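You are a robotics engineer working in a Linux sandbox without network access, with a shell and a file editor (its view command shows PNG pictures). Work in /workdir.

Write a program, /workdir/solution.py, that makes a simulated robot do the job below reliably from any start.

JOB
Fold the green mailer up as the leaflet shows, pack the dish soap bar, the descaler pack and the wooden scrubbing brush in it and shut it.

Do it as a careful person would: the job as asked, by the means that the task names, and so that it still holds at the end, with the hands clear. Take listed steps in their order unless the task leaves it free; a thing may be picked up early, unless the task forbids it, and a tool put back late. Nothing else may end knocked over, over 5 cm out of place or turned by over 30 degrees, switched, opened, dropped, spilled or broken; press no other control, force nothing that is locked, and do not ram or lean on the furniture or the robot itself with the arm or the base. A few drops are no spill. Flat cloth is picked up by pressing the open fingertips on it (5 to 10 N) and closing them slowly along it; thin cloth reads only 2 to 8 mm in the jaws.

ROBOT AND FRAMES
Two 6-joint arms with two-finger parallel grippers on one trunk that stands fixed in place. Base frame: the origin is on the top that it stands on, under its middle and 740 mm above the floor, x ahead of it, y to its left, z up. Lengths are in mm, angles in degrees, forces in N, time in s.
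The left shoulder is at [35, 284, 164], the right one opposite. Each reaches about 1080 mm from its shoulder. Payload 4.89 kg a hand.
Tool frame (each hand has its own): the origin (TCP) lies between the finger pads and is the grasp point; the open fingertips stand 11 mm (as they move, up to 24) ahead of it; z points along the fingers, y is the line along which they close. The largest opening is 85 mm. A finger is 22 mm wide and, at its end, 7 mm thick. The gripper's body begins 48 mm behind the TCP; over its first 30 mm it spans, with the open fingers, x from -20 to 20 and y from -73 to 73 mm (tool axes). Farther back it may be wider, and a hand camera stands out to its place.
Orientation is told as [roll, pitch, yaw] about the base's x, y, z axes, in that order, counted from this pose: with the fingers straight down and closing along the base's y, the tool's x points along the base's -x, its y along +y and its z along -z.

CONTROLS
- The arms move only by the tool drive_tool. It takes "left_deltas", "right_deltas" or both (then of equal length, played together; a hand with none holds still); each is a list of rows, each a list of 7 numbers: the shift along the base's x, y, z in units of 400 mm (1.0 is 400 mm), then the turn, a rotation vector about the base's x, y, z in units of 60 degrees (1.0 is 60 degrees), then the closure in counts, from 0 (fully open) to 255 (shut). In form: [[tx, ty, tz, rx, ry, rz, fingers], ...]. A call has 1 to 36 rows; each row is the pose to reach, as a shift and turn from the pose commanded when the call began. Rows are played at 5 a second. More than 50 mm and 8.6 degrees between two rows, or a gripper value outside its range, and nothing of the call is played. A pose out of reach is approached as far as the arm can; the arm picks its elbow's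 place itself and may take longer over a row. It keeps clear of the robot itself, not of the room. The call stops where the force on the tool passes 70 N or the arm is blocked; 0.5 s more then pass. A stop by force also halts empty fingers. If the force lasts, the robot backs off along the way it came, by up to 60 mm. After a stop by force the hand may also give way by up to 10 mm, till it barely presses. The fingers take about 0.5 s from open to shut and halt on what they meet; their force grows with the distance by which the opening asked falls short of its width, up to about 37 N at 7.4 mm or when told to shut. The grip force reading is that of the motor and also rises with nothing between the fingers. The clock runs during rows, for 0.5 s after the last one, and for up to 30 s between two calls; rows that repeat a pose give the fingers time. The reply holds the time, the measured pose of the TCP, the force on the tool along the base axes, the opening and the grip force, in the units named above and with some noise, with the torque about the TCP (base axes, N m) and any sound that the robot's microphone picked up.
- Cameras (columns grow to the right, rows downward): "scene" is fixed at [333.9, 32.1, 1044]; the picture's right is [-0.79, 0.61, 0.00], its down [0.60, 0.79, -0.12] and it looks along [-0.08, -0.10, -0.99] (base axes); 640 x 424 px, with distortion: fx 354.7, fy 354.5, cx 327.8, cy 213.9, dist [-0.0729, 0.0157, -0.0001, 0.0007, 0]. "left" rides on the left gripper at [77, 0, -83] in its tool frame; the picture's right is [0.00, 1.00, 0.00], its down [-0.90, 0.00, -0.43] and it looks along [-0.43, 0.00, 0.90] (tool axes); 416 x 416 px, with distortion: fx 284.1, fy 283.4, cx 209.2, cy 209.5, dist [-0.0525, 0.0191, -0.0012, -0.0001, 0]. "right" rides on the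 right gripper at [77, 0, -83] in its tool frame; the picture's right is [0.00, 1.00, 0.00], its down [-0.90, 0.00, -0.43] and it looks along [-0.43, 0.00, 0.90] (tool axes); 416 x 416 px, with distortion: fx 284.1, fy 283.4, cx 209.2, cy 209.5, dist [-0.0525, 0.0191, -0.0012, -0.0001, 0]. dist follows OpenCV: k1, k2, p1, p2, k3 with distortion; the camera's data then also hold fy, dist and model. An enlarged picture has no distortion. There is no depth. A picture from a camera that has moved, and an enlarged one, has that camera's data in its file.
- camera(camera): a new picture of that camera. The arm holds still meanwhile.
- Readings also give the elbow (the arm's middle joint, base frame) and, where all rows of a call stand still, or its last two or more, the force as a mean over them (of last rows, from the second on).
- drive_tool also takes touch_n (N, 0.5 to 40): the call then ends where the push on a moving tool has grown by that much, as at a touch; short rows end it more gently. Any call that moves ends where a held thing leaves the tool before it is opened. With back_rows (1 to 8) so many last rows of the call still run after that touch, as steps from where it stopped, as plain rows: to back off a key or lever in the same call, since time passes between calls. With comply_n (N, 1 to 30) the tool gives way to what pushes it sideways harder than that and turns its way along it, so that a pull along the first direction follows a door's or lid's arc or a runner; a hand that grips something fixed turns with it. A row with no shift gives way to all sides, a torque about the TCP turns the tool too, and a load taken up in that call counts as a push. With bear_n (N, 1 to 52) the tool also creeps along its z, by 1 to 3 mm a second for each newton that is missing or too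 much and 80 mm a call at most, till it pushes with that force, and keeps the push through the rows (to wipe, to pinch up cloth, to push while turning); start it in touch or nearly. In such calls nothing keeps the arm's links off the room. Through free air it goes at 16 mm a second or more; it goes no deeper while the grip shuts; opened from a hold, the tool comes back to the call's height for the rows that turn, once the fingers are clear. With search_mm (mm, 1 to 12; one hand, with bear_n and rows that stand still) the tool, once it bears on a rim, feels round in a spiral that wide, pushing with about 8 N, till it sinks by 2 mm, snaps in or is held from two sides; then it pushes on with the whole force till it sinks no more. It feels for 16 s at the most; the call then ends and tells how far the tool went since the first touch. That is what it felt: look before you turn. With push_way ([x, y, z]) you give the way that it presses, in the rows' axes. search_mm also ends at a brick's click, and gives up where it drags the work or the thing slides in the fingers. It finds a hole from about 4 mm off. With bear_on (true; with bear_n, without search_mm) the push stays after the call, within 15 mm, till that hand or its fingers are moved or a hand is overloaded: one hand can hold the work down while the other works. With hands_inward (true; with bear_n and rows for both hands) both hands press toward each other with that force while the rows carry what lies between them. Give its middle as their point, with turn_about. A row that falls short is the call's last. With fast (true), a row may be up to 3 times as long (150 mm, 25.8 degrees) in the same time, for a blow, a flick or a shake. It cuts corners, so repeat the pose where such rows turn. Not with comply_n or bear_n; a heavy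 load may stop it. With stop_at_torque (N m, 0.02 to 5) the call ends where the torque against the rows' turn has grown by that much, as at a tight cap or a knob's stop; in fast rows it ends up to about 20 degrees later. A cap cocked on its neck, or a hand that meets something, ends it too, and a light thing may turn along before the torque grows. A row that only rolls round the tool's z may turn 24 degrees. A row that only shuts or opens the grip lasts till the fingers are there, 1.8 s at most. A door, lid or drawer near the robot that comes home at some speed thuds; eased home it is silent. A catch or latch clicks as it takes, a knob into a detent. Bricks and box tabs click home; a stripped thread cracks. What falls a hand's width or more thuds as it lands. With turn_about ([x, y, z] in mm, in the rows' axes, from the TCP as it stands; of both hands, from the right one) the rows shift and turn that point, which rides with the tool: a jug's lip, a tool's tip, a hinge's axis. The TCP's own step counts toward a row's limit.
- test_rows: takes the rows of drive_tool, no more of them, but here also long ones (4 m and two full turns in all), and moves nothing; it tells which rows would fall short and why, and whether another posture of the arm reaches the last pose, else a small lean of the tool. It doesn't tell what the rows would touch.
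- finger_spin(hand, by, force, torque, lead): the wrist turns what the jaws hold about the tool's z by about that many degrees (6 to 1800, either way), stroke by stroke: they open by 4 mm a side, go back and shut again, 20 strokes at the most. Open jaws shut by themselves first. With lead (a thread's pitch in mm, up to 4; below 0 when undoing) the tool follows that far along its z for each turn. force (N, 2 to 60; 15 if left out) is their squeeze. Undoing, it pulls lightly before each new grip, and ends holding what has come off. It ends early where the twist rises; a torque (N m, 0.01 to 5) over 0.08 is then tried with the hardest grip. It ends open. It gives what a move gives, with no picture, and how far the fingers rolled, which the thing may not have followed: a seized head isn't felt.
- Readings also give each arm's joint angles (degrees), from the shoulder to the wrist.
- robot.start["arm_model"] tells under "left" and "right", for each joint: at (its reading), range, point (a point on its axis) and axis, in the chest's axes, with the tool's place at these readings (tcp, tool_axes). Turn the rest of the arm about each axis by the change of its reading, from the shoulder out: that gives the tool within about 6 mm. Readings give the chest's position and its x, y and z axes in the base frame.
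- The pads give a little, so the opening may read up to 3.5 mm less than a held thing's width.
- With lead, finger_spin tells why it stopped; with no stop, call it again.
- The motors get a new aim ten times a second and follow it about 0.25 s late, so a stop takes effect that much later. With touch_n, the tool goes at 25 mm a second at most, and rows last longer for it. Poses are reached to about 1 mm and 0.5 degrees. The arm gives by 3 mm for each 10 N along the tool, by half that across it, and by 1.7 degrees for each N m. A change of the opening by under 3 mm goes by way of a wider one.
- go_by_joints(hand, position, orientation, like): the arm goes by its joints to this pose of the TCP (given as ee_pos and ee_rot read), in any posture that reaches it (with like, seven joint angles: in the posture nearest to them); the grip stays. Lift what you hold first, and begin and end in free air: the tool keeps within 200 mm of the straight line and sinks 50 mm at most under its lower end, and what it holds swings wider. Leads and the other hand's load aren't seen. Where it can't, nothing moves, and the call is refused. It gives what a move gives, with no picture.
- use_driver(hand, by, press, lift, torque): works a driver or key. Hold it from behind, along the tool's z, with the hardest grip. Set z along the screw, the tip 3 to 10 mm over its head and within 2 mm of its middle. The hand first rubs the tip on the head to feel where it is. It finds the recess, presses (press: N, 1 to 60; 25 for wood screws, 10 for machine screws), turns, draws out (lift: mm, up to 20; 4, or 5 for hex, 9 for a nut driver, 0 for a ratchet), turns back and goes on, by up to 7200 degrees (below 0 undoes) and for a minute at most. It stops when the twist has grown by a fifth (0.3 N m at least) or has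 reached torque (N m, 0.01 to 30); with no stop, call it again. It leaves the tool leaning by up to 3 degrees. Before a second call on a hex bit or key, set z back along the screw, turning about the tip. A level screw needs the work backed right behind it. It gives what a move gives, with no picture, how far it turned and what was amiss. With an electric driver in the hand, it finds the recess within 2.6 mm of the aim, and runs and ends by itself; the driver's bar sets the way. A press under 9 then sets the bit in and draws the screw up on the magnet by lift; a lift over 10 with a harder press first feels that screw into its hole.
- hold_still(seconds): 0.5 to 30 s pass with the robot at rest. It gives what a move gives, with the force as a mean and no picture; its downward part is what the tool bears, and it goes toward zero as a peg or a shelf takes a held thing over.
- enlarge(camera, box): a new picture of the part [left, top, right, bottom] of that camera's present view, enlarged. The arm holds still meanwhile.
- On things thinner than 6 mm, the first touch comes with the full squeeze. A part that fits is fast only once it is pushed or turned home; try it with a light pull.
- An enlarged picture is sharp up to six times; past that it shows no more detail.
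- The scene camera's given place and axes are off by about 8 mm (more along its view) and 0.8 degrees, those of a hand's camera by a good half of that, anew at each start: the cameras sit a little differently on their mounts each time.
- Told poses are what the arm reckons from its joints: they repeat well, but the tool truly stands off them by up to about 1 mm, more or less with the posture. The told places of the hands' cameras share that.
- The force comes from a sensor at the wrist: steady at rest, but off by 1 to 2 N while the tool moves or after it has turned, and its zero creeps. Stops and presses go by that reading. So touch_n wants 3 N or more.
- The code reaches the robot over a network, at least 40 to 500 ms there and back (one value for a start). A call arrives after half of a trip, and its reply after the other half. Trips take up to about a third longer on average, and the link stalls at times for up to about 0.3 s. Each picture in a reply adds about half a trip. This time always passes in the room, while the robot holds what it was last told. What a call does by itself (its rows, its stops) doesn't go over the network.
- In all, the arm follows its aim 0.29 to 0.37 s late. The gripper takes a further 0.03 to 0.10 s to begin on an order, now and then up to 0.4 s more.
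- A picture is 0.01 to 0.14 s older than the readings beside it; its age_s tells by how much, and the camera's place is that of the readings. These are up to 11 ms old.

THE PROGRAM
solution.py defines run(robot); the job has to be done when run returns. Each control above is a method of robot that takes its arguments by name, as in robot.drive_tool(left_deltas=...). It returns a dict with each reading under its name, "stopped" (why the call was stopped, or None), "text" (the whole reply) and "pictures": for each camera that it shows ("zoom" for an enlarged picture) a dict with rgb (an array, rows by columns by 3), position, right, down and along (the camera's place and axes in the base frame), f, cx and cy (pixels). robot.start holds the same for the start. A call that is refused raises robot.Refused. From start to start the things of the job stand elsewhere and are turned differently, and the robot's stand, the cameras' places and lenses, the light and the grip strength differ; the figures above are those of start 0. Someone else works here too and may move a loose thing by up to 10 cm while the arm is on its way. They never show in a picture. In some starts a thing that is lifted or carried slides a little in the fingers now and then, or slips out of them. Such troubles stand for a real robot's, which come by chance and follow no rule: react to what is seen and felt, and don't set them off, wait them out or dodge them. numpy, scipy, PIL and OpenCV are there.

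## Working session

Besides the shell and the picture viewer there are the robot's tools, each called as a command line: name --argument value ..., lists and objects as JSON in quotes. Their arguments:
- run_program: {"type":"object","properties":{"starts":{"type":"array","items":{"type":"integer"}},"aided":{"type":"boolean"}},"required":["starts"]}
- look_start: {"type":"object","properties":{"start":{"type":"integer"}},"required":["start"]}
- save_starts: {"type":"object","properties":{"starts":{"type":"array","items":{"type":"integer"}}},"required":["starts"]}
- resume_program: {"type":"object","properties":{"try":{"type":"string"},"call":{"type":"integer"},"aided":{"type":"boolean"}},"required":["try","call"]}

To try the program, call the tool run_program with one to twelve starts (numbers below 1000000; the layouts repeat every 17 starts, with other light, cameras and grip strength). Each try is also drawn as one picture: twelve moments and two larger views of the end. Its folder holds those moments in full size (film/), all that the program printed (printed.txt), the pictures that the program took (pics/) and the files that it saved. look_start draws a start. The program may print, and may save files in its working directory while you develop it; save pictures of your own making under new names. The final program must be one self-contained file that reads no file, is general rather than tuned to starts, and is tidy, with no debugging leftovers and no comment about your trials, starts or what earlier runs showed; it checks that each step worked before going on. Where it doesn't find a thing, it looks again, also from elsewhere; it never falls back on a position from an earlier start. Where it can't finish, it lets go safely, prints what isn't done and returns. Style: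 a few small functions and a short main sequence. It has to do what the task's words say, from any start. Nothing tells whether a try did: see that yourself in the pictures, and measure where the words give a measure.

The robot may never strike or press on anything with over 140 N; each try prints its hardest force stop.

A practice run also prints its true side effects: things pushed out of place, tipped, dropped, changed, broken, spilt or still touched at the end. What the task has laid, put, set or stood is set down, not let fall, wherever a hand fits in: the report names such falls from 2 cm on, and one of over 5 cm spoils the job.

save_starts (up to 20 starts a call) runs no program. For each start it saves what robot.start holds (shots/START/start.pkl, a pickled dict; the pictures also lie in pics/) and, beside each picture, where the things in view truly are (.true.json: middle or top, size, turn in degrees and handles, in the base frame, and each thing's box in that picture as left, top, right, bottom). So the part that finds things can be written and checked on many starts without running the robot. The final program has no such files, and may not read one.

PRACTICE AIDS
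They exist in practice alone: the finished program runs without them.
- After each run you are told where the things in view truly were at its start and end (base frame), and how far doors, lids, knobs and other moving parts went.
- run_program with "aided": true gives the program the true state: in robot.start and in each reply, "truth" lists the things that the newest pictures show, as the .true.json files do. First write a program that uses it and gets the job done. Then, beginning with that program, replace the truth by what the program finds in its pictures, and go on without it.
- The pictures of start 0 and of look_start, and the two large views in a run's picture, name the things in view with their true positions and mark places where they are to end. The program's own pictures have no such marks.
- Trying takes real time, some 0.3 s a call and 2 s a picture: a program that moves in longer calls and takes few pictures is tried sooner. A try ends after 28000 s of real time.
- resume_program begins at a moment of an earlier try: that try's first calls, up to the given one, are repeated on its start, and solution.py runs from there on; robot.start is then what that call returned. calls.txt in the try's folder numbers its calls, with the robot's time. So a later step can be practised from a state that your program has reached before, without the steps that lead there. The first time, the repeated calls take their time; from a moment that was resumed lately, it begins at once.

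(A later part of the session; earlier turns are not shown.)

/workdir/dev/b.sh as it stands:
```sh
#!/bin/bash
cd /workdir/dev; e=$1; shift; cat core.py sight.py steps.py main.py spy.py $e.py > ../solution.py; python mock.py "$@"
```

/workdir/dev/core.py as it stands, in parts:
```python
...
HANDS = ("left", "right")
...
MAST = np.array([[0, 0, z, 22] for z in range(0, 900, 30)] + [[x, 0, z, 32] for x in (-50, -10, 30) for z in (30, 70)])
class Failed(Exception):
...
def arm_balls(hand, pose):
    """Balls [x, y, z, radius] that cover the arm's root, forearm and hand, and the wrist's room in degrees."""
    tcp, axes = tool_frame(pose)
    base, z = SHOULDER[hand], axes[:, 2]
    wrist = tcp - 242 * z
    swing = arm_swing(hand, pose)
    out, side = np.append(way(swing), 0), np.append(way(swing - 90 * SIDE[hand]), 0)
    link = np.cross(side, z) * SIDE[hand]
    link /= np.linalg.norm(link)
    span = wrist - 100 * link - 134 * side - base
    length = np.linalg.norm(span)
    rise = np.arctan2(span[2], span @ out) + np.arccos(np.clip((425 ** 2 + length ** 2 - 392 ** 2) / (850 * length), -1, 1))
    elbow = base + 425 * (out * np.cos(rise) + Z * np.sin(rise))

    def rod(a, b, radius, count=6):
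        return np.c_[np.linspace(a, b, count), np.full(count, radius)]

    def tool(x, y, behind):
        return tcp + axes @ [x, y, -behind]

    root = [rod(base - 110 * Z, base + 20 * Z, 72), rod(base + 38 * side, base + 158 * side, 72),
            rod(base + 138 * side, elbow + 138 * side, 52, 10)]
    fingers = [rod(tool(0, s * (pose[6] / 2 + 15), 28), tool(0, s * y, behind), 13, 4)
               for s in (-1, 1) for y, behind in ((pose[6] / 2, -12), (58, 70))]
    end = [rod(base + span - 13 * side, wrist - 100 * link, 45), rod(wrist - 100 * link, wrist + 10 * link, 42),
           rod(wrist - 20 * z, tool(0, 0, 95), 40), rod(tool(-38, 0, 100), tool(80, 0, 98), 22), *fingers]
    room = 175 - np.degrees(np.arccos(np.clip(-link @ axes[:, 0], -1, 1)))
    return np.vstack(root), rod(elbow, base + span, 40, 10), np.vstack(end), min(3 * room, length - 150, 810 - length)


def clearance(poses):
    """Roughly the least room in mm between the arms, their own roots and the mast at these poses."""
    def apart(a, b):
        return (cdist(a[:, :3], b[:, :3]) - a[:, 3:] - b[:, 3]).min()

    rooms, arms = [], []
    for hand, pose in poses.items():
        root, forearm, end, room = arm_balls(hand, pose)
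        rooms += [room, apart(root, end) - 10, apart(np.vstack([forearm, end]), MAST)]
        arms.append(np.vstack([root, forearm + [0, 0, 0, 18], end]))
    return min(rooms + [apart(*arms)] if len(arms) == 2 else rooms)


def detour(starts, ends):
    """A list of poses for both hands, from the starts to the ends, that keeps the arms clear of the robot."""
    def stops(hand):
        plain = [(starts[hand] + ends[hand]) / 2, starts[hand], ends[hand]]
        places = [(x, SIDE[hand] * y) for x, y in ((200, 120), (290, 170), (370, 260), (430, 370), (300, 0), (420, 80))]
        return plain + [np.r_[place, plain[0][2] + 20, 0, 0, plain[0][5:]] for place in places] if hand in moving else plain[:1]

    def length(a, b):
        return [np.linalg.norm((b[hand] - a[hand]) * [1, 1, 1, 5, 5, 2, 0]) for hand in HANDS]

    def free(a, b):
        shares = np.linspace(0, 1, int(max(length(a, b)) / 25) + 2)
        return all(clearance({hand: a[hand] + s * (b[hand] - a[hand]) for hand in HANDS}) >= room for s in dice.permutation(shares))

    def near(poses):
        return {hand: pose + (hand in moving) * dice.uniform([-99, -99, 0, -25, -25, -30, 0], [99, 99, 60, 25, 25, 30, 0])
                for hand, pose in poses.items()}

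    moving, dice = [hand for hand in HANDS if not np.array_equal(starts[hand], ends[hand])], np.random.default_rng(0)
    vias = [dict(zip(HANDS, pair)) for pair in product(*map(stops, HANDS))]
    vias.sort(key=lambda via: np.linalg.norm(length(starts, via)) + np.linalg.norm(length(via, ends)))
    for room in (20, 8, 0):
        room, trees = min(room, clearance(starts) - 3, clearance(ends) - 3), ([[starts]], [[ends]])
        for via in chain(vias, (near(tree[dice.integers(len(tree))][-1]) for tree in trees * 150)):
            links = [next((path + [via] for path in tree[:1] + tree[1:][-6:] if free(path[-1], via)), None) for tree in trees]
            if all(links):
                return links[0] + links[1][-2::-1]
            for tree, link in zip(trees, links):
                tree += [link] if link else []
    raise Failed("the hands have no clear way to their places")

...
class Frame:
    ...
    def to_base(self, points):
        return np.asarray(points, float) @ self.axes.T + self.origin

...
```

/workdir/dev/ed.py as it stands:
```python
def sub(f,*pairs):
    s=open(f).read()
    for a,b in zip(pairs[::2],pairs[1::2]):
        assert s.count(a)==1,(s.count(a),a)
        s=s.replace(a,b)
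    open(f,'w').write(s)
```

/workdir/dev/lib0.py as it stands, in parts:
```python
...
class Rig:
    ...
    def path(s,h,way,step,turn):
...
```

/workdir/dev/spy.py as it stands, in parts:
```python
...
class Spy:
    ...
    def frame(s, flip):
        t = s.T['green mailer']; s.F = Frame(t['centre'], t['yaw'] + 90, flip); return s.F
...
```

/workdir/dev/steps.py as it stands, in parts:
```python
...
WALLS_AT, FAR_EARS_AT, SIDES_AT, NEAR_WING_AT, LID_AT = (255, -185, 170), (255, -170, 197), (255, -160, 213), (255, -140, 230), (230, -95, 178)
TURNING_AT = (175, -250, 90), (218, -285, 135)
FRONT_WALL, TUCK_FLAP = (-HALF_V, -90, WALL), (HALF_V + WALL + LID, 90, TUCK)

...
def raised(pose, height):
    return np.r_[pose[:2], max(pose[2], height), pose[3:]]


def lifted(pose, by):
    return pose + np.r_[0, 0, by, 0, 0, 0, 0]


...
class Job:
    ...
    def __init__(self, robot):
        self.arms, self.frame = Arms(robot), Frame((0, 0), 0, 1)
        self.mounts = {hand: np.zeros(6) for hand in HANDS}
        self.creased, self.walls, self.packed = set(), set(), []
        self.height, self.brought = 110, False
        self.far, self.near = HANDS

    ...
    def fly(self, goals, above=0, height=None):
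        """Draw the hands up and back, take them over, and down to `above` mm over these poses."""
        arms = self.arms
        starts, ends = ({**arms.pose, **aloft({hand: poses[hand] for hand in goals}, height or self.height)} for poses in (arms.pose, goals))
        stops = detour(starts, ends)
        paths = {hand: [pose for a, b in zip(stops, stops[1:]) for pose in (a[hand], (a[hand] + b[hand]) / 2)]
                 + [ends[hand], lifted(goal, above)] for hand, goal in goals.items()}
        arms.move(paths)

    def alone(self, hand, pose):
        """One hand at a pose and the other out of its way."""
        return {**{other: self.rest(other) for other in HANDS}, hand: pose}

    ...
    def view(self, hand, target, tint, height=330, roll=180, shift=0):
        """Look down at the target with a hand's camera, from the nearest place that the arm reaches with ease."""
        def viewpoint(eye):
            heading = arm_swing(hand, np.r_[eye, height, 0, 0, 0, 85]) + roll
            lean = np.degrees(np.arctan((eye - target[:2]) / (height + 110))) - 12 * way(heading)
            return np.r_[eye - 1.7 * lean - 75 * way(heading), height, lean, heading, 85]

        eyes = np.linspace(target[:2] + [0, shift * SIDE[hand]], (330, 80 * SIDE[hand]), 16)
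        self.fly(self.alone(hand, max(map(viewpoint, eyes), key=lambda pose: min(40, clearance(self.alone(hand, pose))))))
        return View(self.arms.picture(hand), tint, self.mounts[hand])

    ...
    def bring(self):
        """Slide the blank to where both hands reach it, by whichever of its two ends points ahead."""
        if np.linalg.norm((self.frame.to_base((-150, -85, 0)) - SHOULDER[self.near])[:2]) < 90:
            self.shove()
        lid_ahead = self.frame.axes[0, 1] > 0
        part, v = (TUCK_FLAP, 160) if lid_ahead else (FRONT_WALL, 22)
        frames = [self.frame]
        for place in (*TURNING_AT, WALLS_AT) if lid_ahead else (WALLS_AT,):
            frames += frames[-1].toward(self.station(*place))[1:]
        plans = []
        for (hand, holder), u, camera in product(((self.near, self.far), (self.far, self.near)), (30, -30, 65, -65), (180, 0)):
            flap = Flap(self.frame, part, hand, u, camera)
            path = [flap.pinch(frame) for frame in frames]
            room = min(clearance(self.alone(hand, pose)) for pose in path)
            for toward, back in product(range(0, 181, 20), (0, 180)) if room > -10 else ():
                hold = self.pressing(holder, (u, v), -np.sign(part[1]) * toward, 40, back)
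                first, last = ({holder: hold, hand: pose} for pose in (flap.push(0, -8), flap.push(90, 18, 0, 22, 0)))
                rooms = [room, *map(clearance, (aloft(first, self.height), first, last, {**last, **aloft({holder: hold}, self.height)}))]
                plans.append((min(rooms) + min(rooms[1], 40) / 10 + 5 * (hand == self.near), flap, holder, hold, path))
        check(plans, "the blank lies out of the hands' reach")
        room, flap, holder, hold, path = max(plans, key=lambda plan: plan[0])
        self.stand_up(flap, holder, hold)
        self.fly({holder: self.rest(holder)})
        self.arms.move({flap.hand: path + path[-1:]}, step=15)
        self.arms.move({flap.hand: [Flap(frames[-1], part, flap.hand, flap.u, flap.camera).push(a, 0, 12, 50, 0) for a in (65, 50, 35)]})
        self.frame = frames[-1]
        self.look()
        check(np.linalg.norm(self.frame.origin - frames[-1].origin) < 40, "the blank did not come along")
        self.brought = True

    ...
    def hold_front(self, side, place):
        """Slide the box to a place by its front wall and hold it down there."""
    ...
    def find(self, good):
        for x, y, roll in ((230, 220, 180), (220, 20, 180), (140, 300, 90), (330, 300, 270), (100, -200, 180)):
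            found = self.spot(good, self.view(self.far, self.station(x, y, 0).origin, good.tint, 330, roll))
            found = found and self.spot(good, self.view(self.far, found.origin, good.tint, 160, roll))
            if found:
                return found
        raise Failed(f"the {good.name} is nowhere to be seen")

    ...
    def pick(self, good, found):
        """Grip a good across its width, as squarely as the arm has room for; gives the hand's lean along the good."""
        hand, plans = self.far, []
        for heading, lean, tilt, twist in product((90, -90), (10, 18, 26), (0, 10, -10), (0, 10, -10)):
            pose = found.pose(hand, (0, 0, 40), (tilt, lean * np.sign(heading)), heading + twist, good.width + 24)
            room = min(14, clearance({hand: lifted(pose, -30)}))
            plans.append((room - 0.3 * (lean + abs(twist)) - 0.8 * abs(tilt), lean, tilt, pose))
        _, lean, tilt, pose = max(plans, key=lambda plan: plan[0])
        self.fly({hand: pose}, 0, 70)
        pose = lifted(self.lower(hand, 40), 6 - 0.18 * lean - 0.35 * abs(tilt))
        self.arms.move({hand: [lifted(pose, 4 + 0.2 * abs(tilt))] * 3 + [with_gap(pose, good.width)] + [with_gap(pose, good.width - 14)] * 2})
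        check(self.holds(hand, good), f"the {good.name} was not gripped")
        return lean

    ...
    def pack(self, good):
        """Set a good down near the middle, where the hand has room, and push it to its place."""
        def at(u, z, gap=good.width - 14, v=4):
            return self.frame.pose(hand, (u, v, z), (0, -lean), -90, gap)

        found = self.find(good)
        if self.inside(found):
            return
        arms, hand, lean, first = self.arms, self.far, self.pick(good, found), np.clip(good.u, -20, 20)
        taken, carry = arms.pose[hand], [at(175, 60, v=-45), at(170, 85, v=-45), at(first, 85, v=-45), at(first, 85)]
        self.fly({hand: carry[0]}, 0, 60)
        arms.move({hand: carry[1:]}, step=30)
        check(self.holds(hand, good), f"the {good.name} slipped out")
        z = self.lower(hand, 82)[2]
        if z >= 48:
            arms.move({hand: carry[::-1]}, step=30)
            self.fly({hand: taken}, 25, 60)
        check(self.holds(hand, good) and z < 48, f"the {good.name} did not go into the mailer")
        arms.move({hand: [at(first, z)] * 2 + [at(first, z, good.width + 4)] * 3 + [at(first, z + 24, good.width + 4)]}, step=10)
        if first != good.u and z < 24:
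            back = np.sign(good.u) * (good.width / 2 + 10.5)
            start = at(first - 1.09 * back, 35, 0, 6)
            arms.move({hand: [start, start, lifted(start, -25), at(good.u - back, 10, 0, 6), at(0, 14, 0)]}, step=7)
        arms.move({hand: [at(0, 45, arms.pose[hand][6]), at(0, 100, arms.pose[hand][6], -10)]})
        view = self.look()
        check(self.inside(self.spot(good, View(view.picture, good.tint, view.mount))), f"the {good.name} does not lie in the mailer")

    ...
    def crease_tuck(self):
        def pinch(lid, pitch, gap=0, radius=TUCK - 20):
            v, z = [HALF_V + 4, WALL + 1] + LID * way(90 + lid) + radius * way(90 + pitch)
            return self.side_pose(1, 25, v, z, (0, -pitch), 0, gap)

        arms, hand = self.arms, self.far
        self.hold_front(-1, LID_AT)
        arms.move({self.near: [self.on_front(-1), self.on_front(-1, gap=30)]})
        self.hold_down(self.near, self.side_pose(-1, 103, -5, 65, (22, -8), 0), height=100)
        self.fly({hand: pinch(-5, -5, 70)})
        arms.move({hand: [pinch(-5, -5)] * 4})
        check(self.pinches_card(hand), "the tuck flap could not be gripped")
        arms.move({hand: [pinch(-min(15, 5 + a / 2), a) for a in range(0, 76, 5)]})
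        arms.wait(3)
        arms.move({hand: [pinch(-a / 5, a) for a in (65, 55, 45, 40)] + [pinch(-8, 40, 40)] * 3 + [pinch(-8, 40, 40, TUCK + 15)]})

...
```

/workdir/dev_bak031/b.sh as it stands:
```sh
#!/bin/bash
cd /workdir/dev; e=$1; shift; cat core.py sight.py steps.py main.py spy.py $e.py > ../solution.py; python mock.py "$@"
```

```bash
cd /workdir/dev; (timeout 560 python t8.py 0 40 > /tmp/s0.txt 2>&1 &) ; timeout 560 python t8.py 40 80 > /tmp/s1.txt 2>&1; sleep 5; cat /tmp/s0.txt /tmp/s1.txt | cut -c1-420
```

```text
0 m(94,-122,123) b(237,243,196) mast-47  {'fly<view': (-13, 'arms')} {}
2 m(111,-158,109) b(170,139,99) mast-1  {'fly<bring': (-99, 'right noik')} {}
11 m(5,124,-56) b(151,-150,341) mast-47  {} {'fly<find r:heel/TF': 0, 'fly<find r:link/TF': 0, 'fly<pack r:heel/TF': 0, 'fly<pack r:link/TF': 0}
13 m(289,-115,115) b(182,142,341) mast86  {} {'fly<find l:pad/TF': 0, 'fly<find l:knuckle/TF': 0, 'fly<pack l:pad/TF': 1, 'fly<pack l:knuckle/TF': 0, 'fly<pack l:sbox/TF': 0, 'fly<pack l:link/RLW': 0, 'fly<pack l:heel/RLW': 1, 'fly<pack l:link/L': 0}
18 m(182,-138,74) b(153,280,203) mast-17  {'fly<pick': (-54, 'left self'), 'lower<pick': (-43, 'left self'), 'pick<pack': (-45, 'left self'), 'fly<pack': (-37, 'left self')} {}
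20 m(113,-92,106) b(212,229,97) mast-29  {'fly<bring': (-99, 'right noik')} {}
29 m(145,-126,100) b(297,263,227) mast14  {'fly<view': (-13, 'arms')} {}
55 m(167,159,-94) b(224,-139,9) mast54  {} {'lower<pack r:heel/ROW': 0, 'lower<pack r:heel/RBE': 0, 'lower<pack r:link/ROW': 0, 'lower<pack r:link/RBE': 0, 'lower<pack r:link/RWT': 0, 'pick<pack r:heel/ROW': 0, 'pick<pack r:heel/RWT': 1, 'pick<pack r:link/RWT': 0, 'pick<pack r:link/ROW': 0}
57 m(189,-137,75) b(194,159,174) mast-12  {} {'fly<pack l:link/RLW': 0}
58 m(161,-110,71) b(173,261,51) mast-54  {'fly<pick': (1, 'left self'), 'lower<pick': (-7, 'left self'), 'pick<pack': (-5, 'left self')} {}
64 m(307,-171,57) b(191,263,30) mast58  {'fly<pick': (-20, 'left self'), 'lower<pick': (-13, 'left self'), 'pick<pack': (-14, 'left self'), 'fly<pack': (-5, 'left self')} {}
```

```bash
cd /workdir/dev; cp -r /workdir/dev /workdir/dev_bak035 2>/dev/null; cat t9.py; python t9.py 0 29 2>&1 | tail -30 | cut -c1-300; cat kin.py | head -50
```

```text
import sys; K=list(map(int,sys.argv[1:])); sys.argv=['x','0','0']
exec(open('/workdir/dev/t8.py').read())
ap=lambda a,b:(S['cdist'](a[:,:3],b[:,:3])-a[:,3:]-b[:,3])
names=['root']*22+['fore']*10+['w1']*6+['w2']*6+['body']*6+['cam']*6+['fing']*16
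sp=S['Arms'].spread
def spread(s,paths,step):
    rows=sp(s,paths,step); f=sys._getframe(2); o=[]
    for k in range(len(next(iter(rows.values())))):
        P={**s.pose,**{h:rows[h][k] for h in rows}}; B=[np.vstack(S['arm_balls'](h,P[h])[:3]) for h in P]; d=ap(*B); a,b=np.unravel_index(d.argmin(),d.shape)
        o.append((round(d.min()),k+1,names[a]+'/'+names[b]))
    if min(o)[0]<10: print(f.f_code.co_name,f.f_back.f_code.co_name,min(o),{h:np.int32(p) for h,p in s.pose.items()})
    return rows
S['Arms'].spread=spread
for k in K:
    st,d=layout(k); print(d); m=mock.Mock(st); S['dev'](m,0,1); print(m.worst)
for i in range(17):
    t=util.truth(i)['green mailer']; F=S['Frame'](t['centre'],t['yaw']+90,1)
    O=np.float32(F.to_base([(u,v,0) for u,v in S['HALF_BLANK']]+[(-u,v,0) for u,v in S['HALF_BLANK'][::-1]])[:,:2]); print(int(-cv2.pointPolygonTest(O,(0.,0.),True)),end=' ')
0 m(94,-122,123) b(237,243,196) mast-47
fly view (-13, 3, 'w2/cam') {'left': array([ 328, -263,   24,    0,    0,   80,   50], dtype=int32), 'right': array([ 430, -320,  260,    0,    0,  180,   50], dtype=int32)}
{'fly:432<view:454<look:486': (-13, 'arms')}
29 m(145,-126,100) b(297,263,227) mast14
fly view (-13, 3, 'w2/cam') {'left': array([ 328, -263,   24,    0,    0,   80,   50], dtype=int32), 'right': array([ 430, -320,  260,    0,    0,  180,   50], dtype=int32)}
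{'fly:432<view:454<look:486': (-13, 'arms')}
93 46 34 148 -27 141 22 148 75 9 118 28 -17 0 55 49 7 
import numpy as np
MIR=np.diag([1.,-1,1])
def ik(hand,p,R):
    """returns q(6), capsules in base frame; None if out of reach"""
    m=MIR if hand=='left' else np.eye(3)
    p=m@p; x=m@R[:,0]; z=m@R[:,2]
    B=np.array([60,-420,164.]); W=p-242*z-B
    d=np.hypot(W[0],W[1])
    if d<135: return None
    q1=np.arctan2(W[1],W[0])-np.arcsin(134/d)
    r=np.array([np.cos(q1),np.sin(q1),0]); l=np.array([-r[1],r[0],0]); Z=np.array([0,0,1.])
    d5=np.cross(z,l); d5/=np.linalg.norm(d5)
    P=W-100*d5; a,b=P@r,P[2]
    c=(a*a+b*b-425**2-392**2)/(2*425*392)
    if abs(c)>1: return None
    q4=np.arccos(c); q2=np.arctan2(a,b)-np.arctan2(392*np.sin(q4),425+392*np.cos(q4))
    q5=q2+q4+np.pi/2-np.arctan2(d5@r,d5[2])
    q6=np.arccos(z@l)
    q7=np.arctan2(np.cross(-d5,x)@z,-d5@x)
    up=r*np.sin(q2)+Z*np.cos(q2); E=B+425*up; fo=r*np.sin(q2+q4)+Z*np.cos(q2+q4); W1=E+7*l+392*fo; W2=W1+127*l; W3=W2+100*d5
    caps={'base':(B-100*Z,B+20*Z,60),'shoulder':(B+38*l,B+158*l,60),'upper':(B+138*l,B+138*l+400*up,50),'elbow':(E+27*l,E+147*l,55),'fore':(E+7*l+10*fo,W1-2*fo,38),
      'w1':(W1-20*l,W1+120*l,40),'w2':(W2-10*d5,W3+10*d5,40),'w3':(W3-20*z,W3+70*z,40)}
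    return np.degrees([q1,q2,q4,q5,q6,q7]),{k:(m@a,m@b,r) for k,(a,b,r) in caps.items()}
LO=np.array([-170,-95,2,-66,-170,-175]);HI=np.array([170,112,164,273,170,175])
def gripcaps(p,R,grip):
    o=1-grip/255; gap=42.5*o; tip=np.interp(o,[0,.5,1],[24,22,11]); T=lambda x,y,h:p+R@np.array([x,y,-h])
    c={'body':(T(0,0,90),T(0,0,140),38),'cam':(T(82,0,98),T(82,0,99),21),'box':(T(40,0,92),T(40,0,110),20)}
    k1=(np.interp(o,[0,.5,1],[22,43,66]),np.interp(o,[0,.5,1],[26,28,40])); k2=(np.interp(o,[0,.5,1],[55,61,62]),np.interp(o,[0,.5,1],[62,74,87]))
    for s in (-1,1):
        c[f'fin{s}']=(T(0,s*(gap+5),8-tip),T(0,s*(gap+7),42-tip),9); c[f'link{s}']=(T(0,s*k1[0],k1[1]),T(0,s*k2[0],k2[1]),10)
    return c
def segd(a,b,c,d):
    u=b-a;v=d-c;w=a-c;A=u@u;B=u@v;C=v@v;D=u@w;E=v@w;den=A*C-B*B
    s=min(1,max(0,(B*E-C*D)/den)) if den>1e-9 else 0
    t=(B*s+E)/C
    if t<0: t=0;s=min(1,max(0,-D/A))
    elif t>1: t=1;s=min(1,max(0,(B-D)/A))
    return np.linalg.norm(w+s*u-t*v)
def capd(A,B):
    return min((segd(a[0],a[1],b[0],b[1])-a[2]-b[2],k+'/'+j) for k,a in A.items() for j,b in B.items())
POLE={'pole':(np.array([0,0,0.]),np.array([0,0,900.]),25)}
def arm(hand,p,R,grip=255):
    r=ik(hand,p,R)
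    if r is None: return None
    q,c=r; c.update(gripcaps(p,R,grip)); return q,c
def selfd(c):
    near={k:c[k] for k in ('base','shoulder','upper')}; far={k:v for k,v in c.items() if k not in ('base','shoulder','upper','elbow','fore')}
    return min(capd(near,far),capd({k:c[k] for k in ('base','shoulder')},{'fore':c['fore']}))
if __name__=='__main__':
    from scipy.spatial.transform import Rotation as Rot
```

```bash
cd /workdir/dev; python - <<'E'
from ed import sub
sub('core.py',
'''    return np.vstack(root), rod(elbow, base + span, 40, 10), np.vstack(end), min(3 * room, length - 150, 810 - length)
''','''    room = min(3 * roll, length - 150, 810 - length, np.hypot(*(wrist - base)[:2]) - 137)
    return np.vstack(root), rod(elbow, base + span, 40, 10), np.vstack(end), room
''',
'''    room = 175 - np''','''    roll = 175 - np''',
'''and the wrist's room in degrees."""''','''and the room that its joints have left."""''',
'''def clearance(poses):
    """Roughly the least room in mm between the arms, their own roots and the mast at these poses."""''',
'''def clearance(poses, things=MAST):
    """Roughly the least room in mm between the arms, their own roots and the things (as balls) at these poses."""''',
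'''end]), MAST)]''','''end]), things)]''',
'''def detour(starts, ends):
    """A list of poses for both hands, from the starts to the ends, that keeps the arms clear of the robot."""''',
'''def detour(starts, ends, things):
    """A list of poses for both hands, from the starts to the ends, that keeps clear of the robot and the things."""''',
'''for hand in HANDS}) >= room for s in dice.permutation(shares))''','''for hand in HANDS}, things) >= room
                   for s in dice.permutation(shares))''',
'''clearance(starts) - 3, clearance(ends) - 3)''','''clearance(starts, things) - 3, clearance(ends, things) - 3)''')
sub('steps.py',
'''FRONT_WALL, TUCK_FLAP =''','''OPEN_BOX = [(u, v, z) for u in (-75, -25, 25, 75) for v, z in ((-35, 40), (0, 40), (35, 40), (35, 95), (35, 145), (60, 180), (65, 215))]
FRONT_WALL, TUCK_FLAP =''',
'''self.height, self.brought = 110, False''','''self.height, self.brought, self.things = 110, False, MAST''',
'''detour(starts, ends)''','''detour(starts, ends, self.things)''',
'''        self.fly(self.alone(hand, max(map(viewpoint, eyes), key=lambda pose: min(40, clearance(self.alone(hand, pose))))))''',
'''        self.fly(max((self.alone(hand, viewpoint(eye)) for eye in eyes), key=lambda poses: min(40, clearance(poses, self.things))))''',
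'''for pose in path)
            for toward''','''for pose in path + [raised(path[-1], 130)])
            for toward''',
'''clearance({hand: lifted(pose, -30)}))''','''clearance({hand: lifted(pose, -30)}, self.things))''',
'''        found = self.find(good)
''','''        self.things = np.vstack([MAST, np.insert(self.frame.to_base(OPEN_BOX), 3, 28, axis=1)])
        found = self.find(good)
''',
'''        arms, hand = self.arms, self.far
        self.hold_front(-1, LID_AT)''','''        arms, hand, self.things = self.arms, self.far, MAST
        self.hold_front(-1, LID_AT)''')
E
./b.sh f1 0 | cut -c1-300 | head -3;  (timeout 560 python t8.py 0 40 > /tmp/s0.txt 2>&1 &) ; timeout 560 python t8.py 40 80 > /tmp/s1.txt 2>&1; sleep 15; cat /tmp/s0.txt /tmp/s1.txt | cut -c1-420
```

```text
0 t=647 {'hold_down:514<ears:643': (3, 'left mast'), 'ears:644': (8, 'left mast')}
   hold_down:514<ears:643 r:wrist/TF-14
   ears:644 l:sbox/RLW1 r:sbox/LLW1
18 m(182,-138,74) b(153,280,203) mast-17  {'fly<pick': (-54, 'left self'), 'lower<pick': (-43, 'left self'), 'pick<pack': (-45, 'left self'), 'fly<pack': (-37, 'left self')} {}
58 m(161,-110,71) b(173,261,51) mast-54  {'fly<pick': (1, 'left self'), 'lower<pick': (-7, 'left self'), 'pick<pack': (-5, 'left self')} {}
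64 m(307,-171,57) b(191,263,30) mast58  {'fly<pick': (-20, 'left self'), 'lower<pick': (-13, 'left self'), 'pick<pack': (-14, 'left self'), 'fly<pack': (-5, 'left self')} {}
```

```bash
cd /workdir/dev; (python mock.py 0 1 2 3 4 5 6 7 8 > /tmp/m0.txt &); python mock.py 9 10 11 12 13 14 15 16 > /tmp/m1.txt; sleep 25; cat /tmp/m0.txt /tmp/m1.txt | grep -E "t=|pack|bring|find|shove|pick|not done" | grep -v floor | sed "s/'hold_down:514<ears:643': (3, '[a-z]* mast'), 'ears:644': (8, '[a-z]* mast')//" | cut -c1-300
```

```text
0 t=647 {}
1 t=641 {}
2 t=657 {}
3 t=661 {}
4 t=675 {}
5 t=645 {}
6 t=650 {}
7 t=636 {}
8 t=653 {}
9 t=663 {}
10 t=643 {}
11 t=649 {}
12 t=641 {}
13 t=657 {}
14 t=661 {}
15 t=665 {}
16 t=655 {}
```

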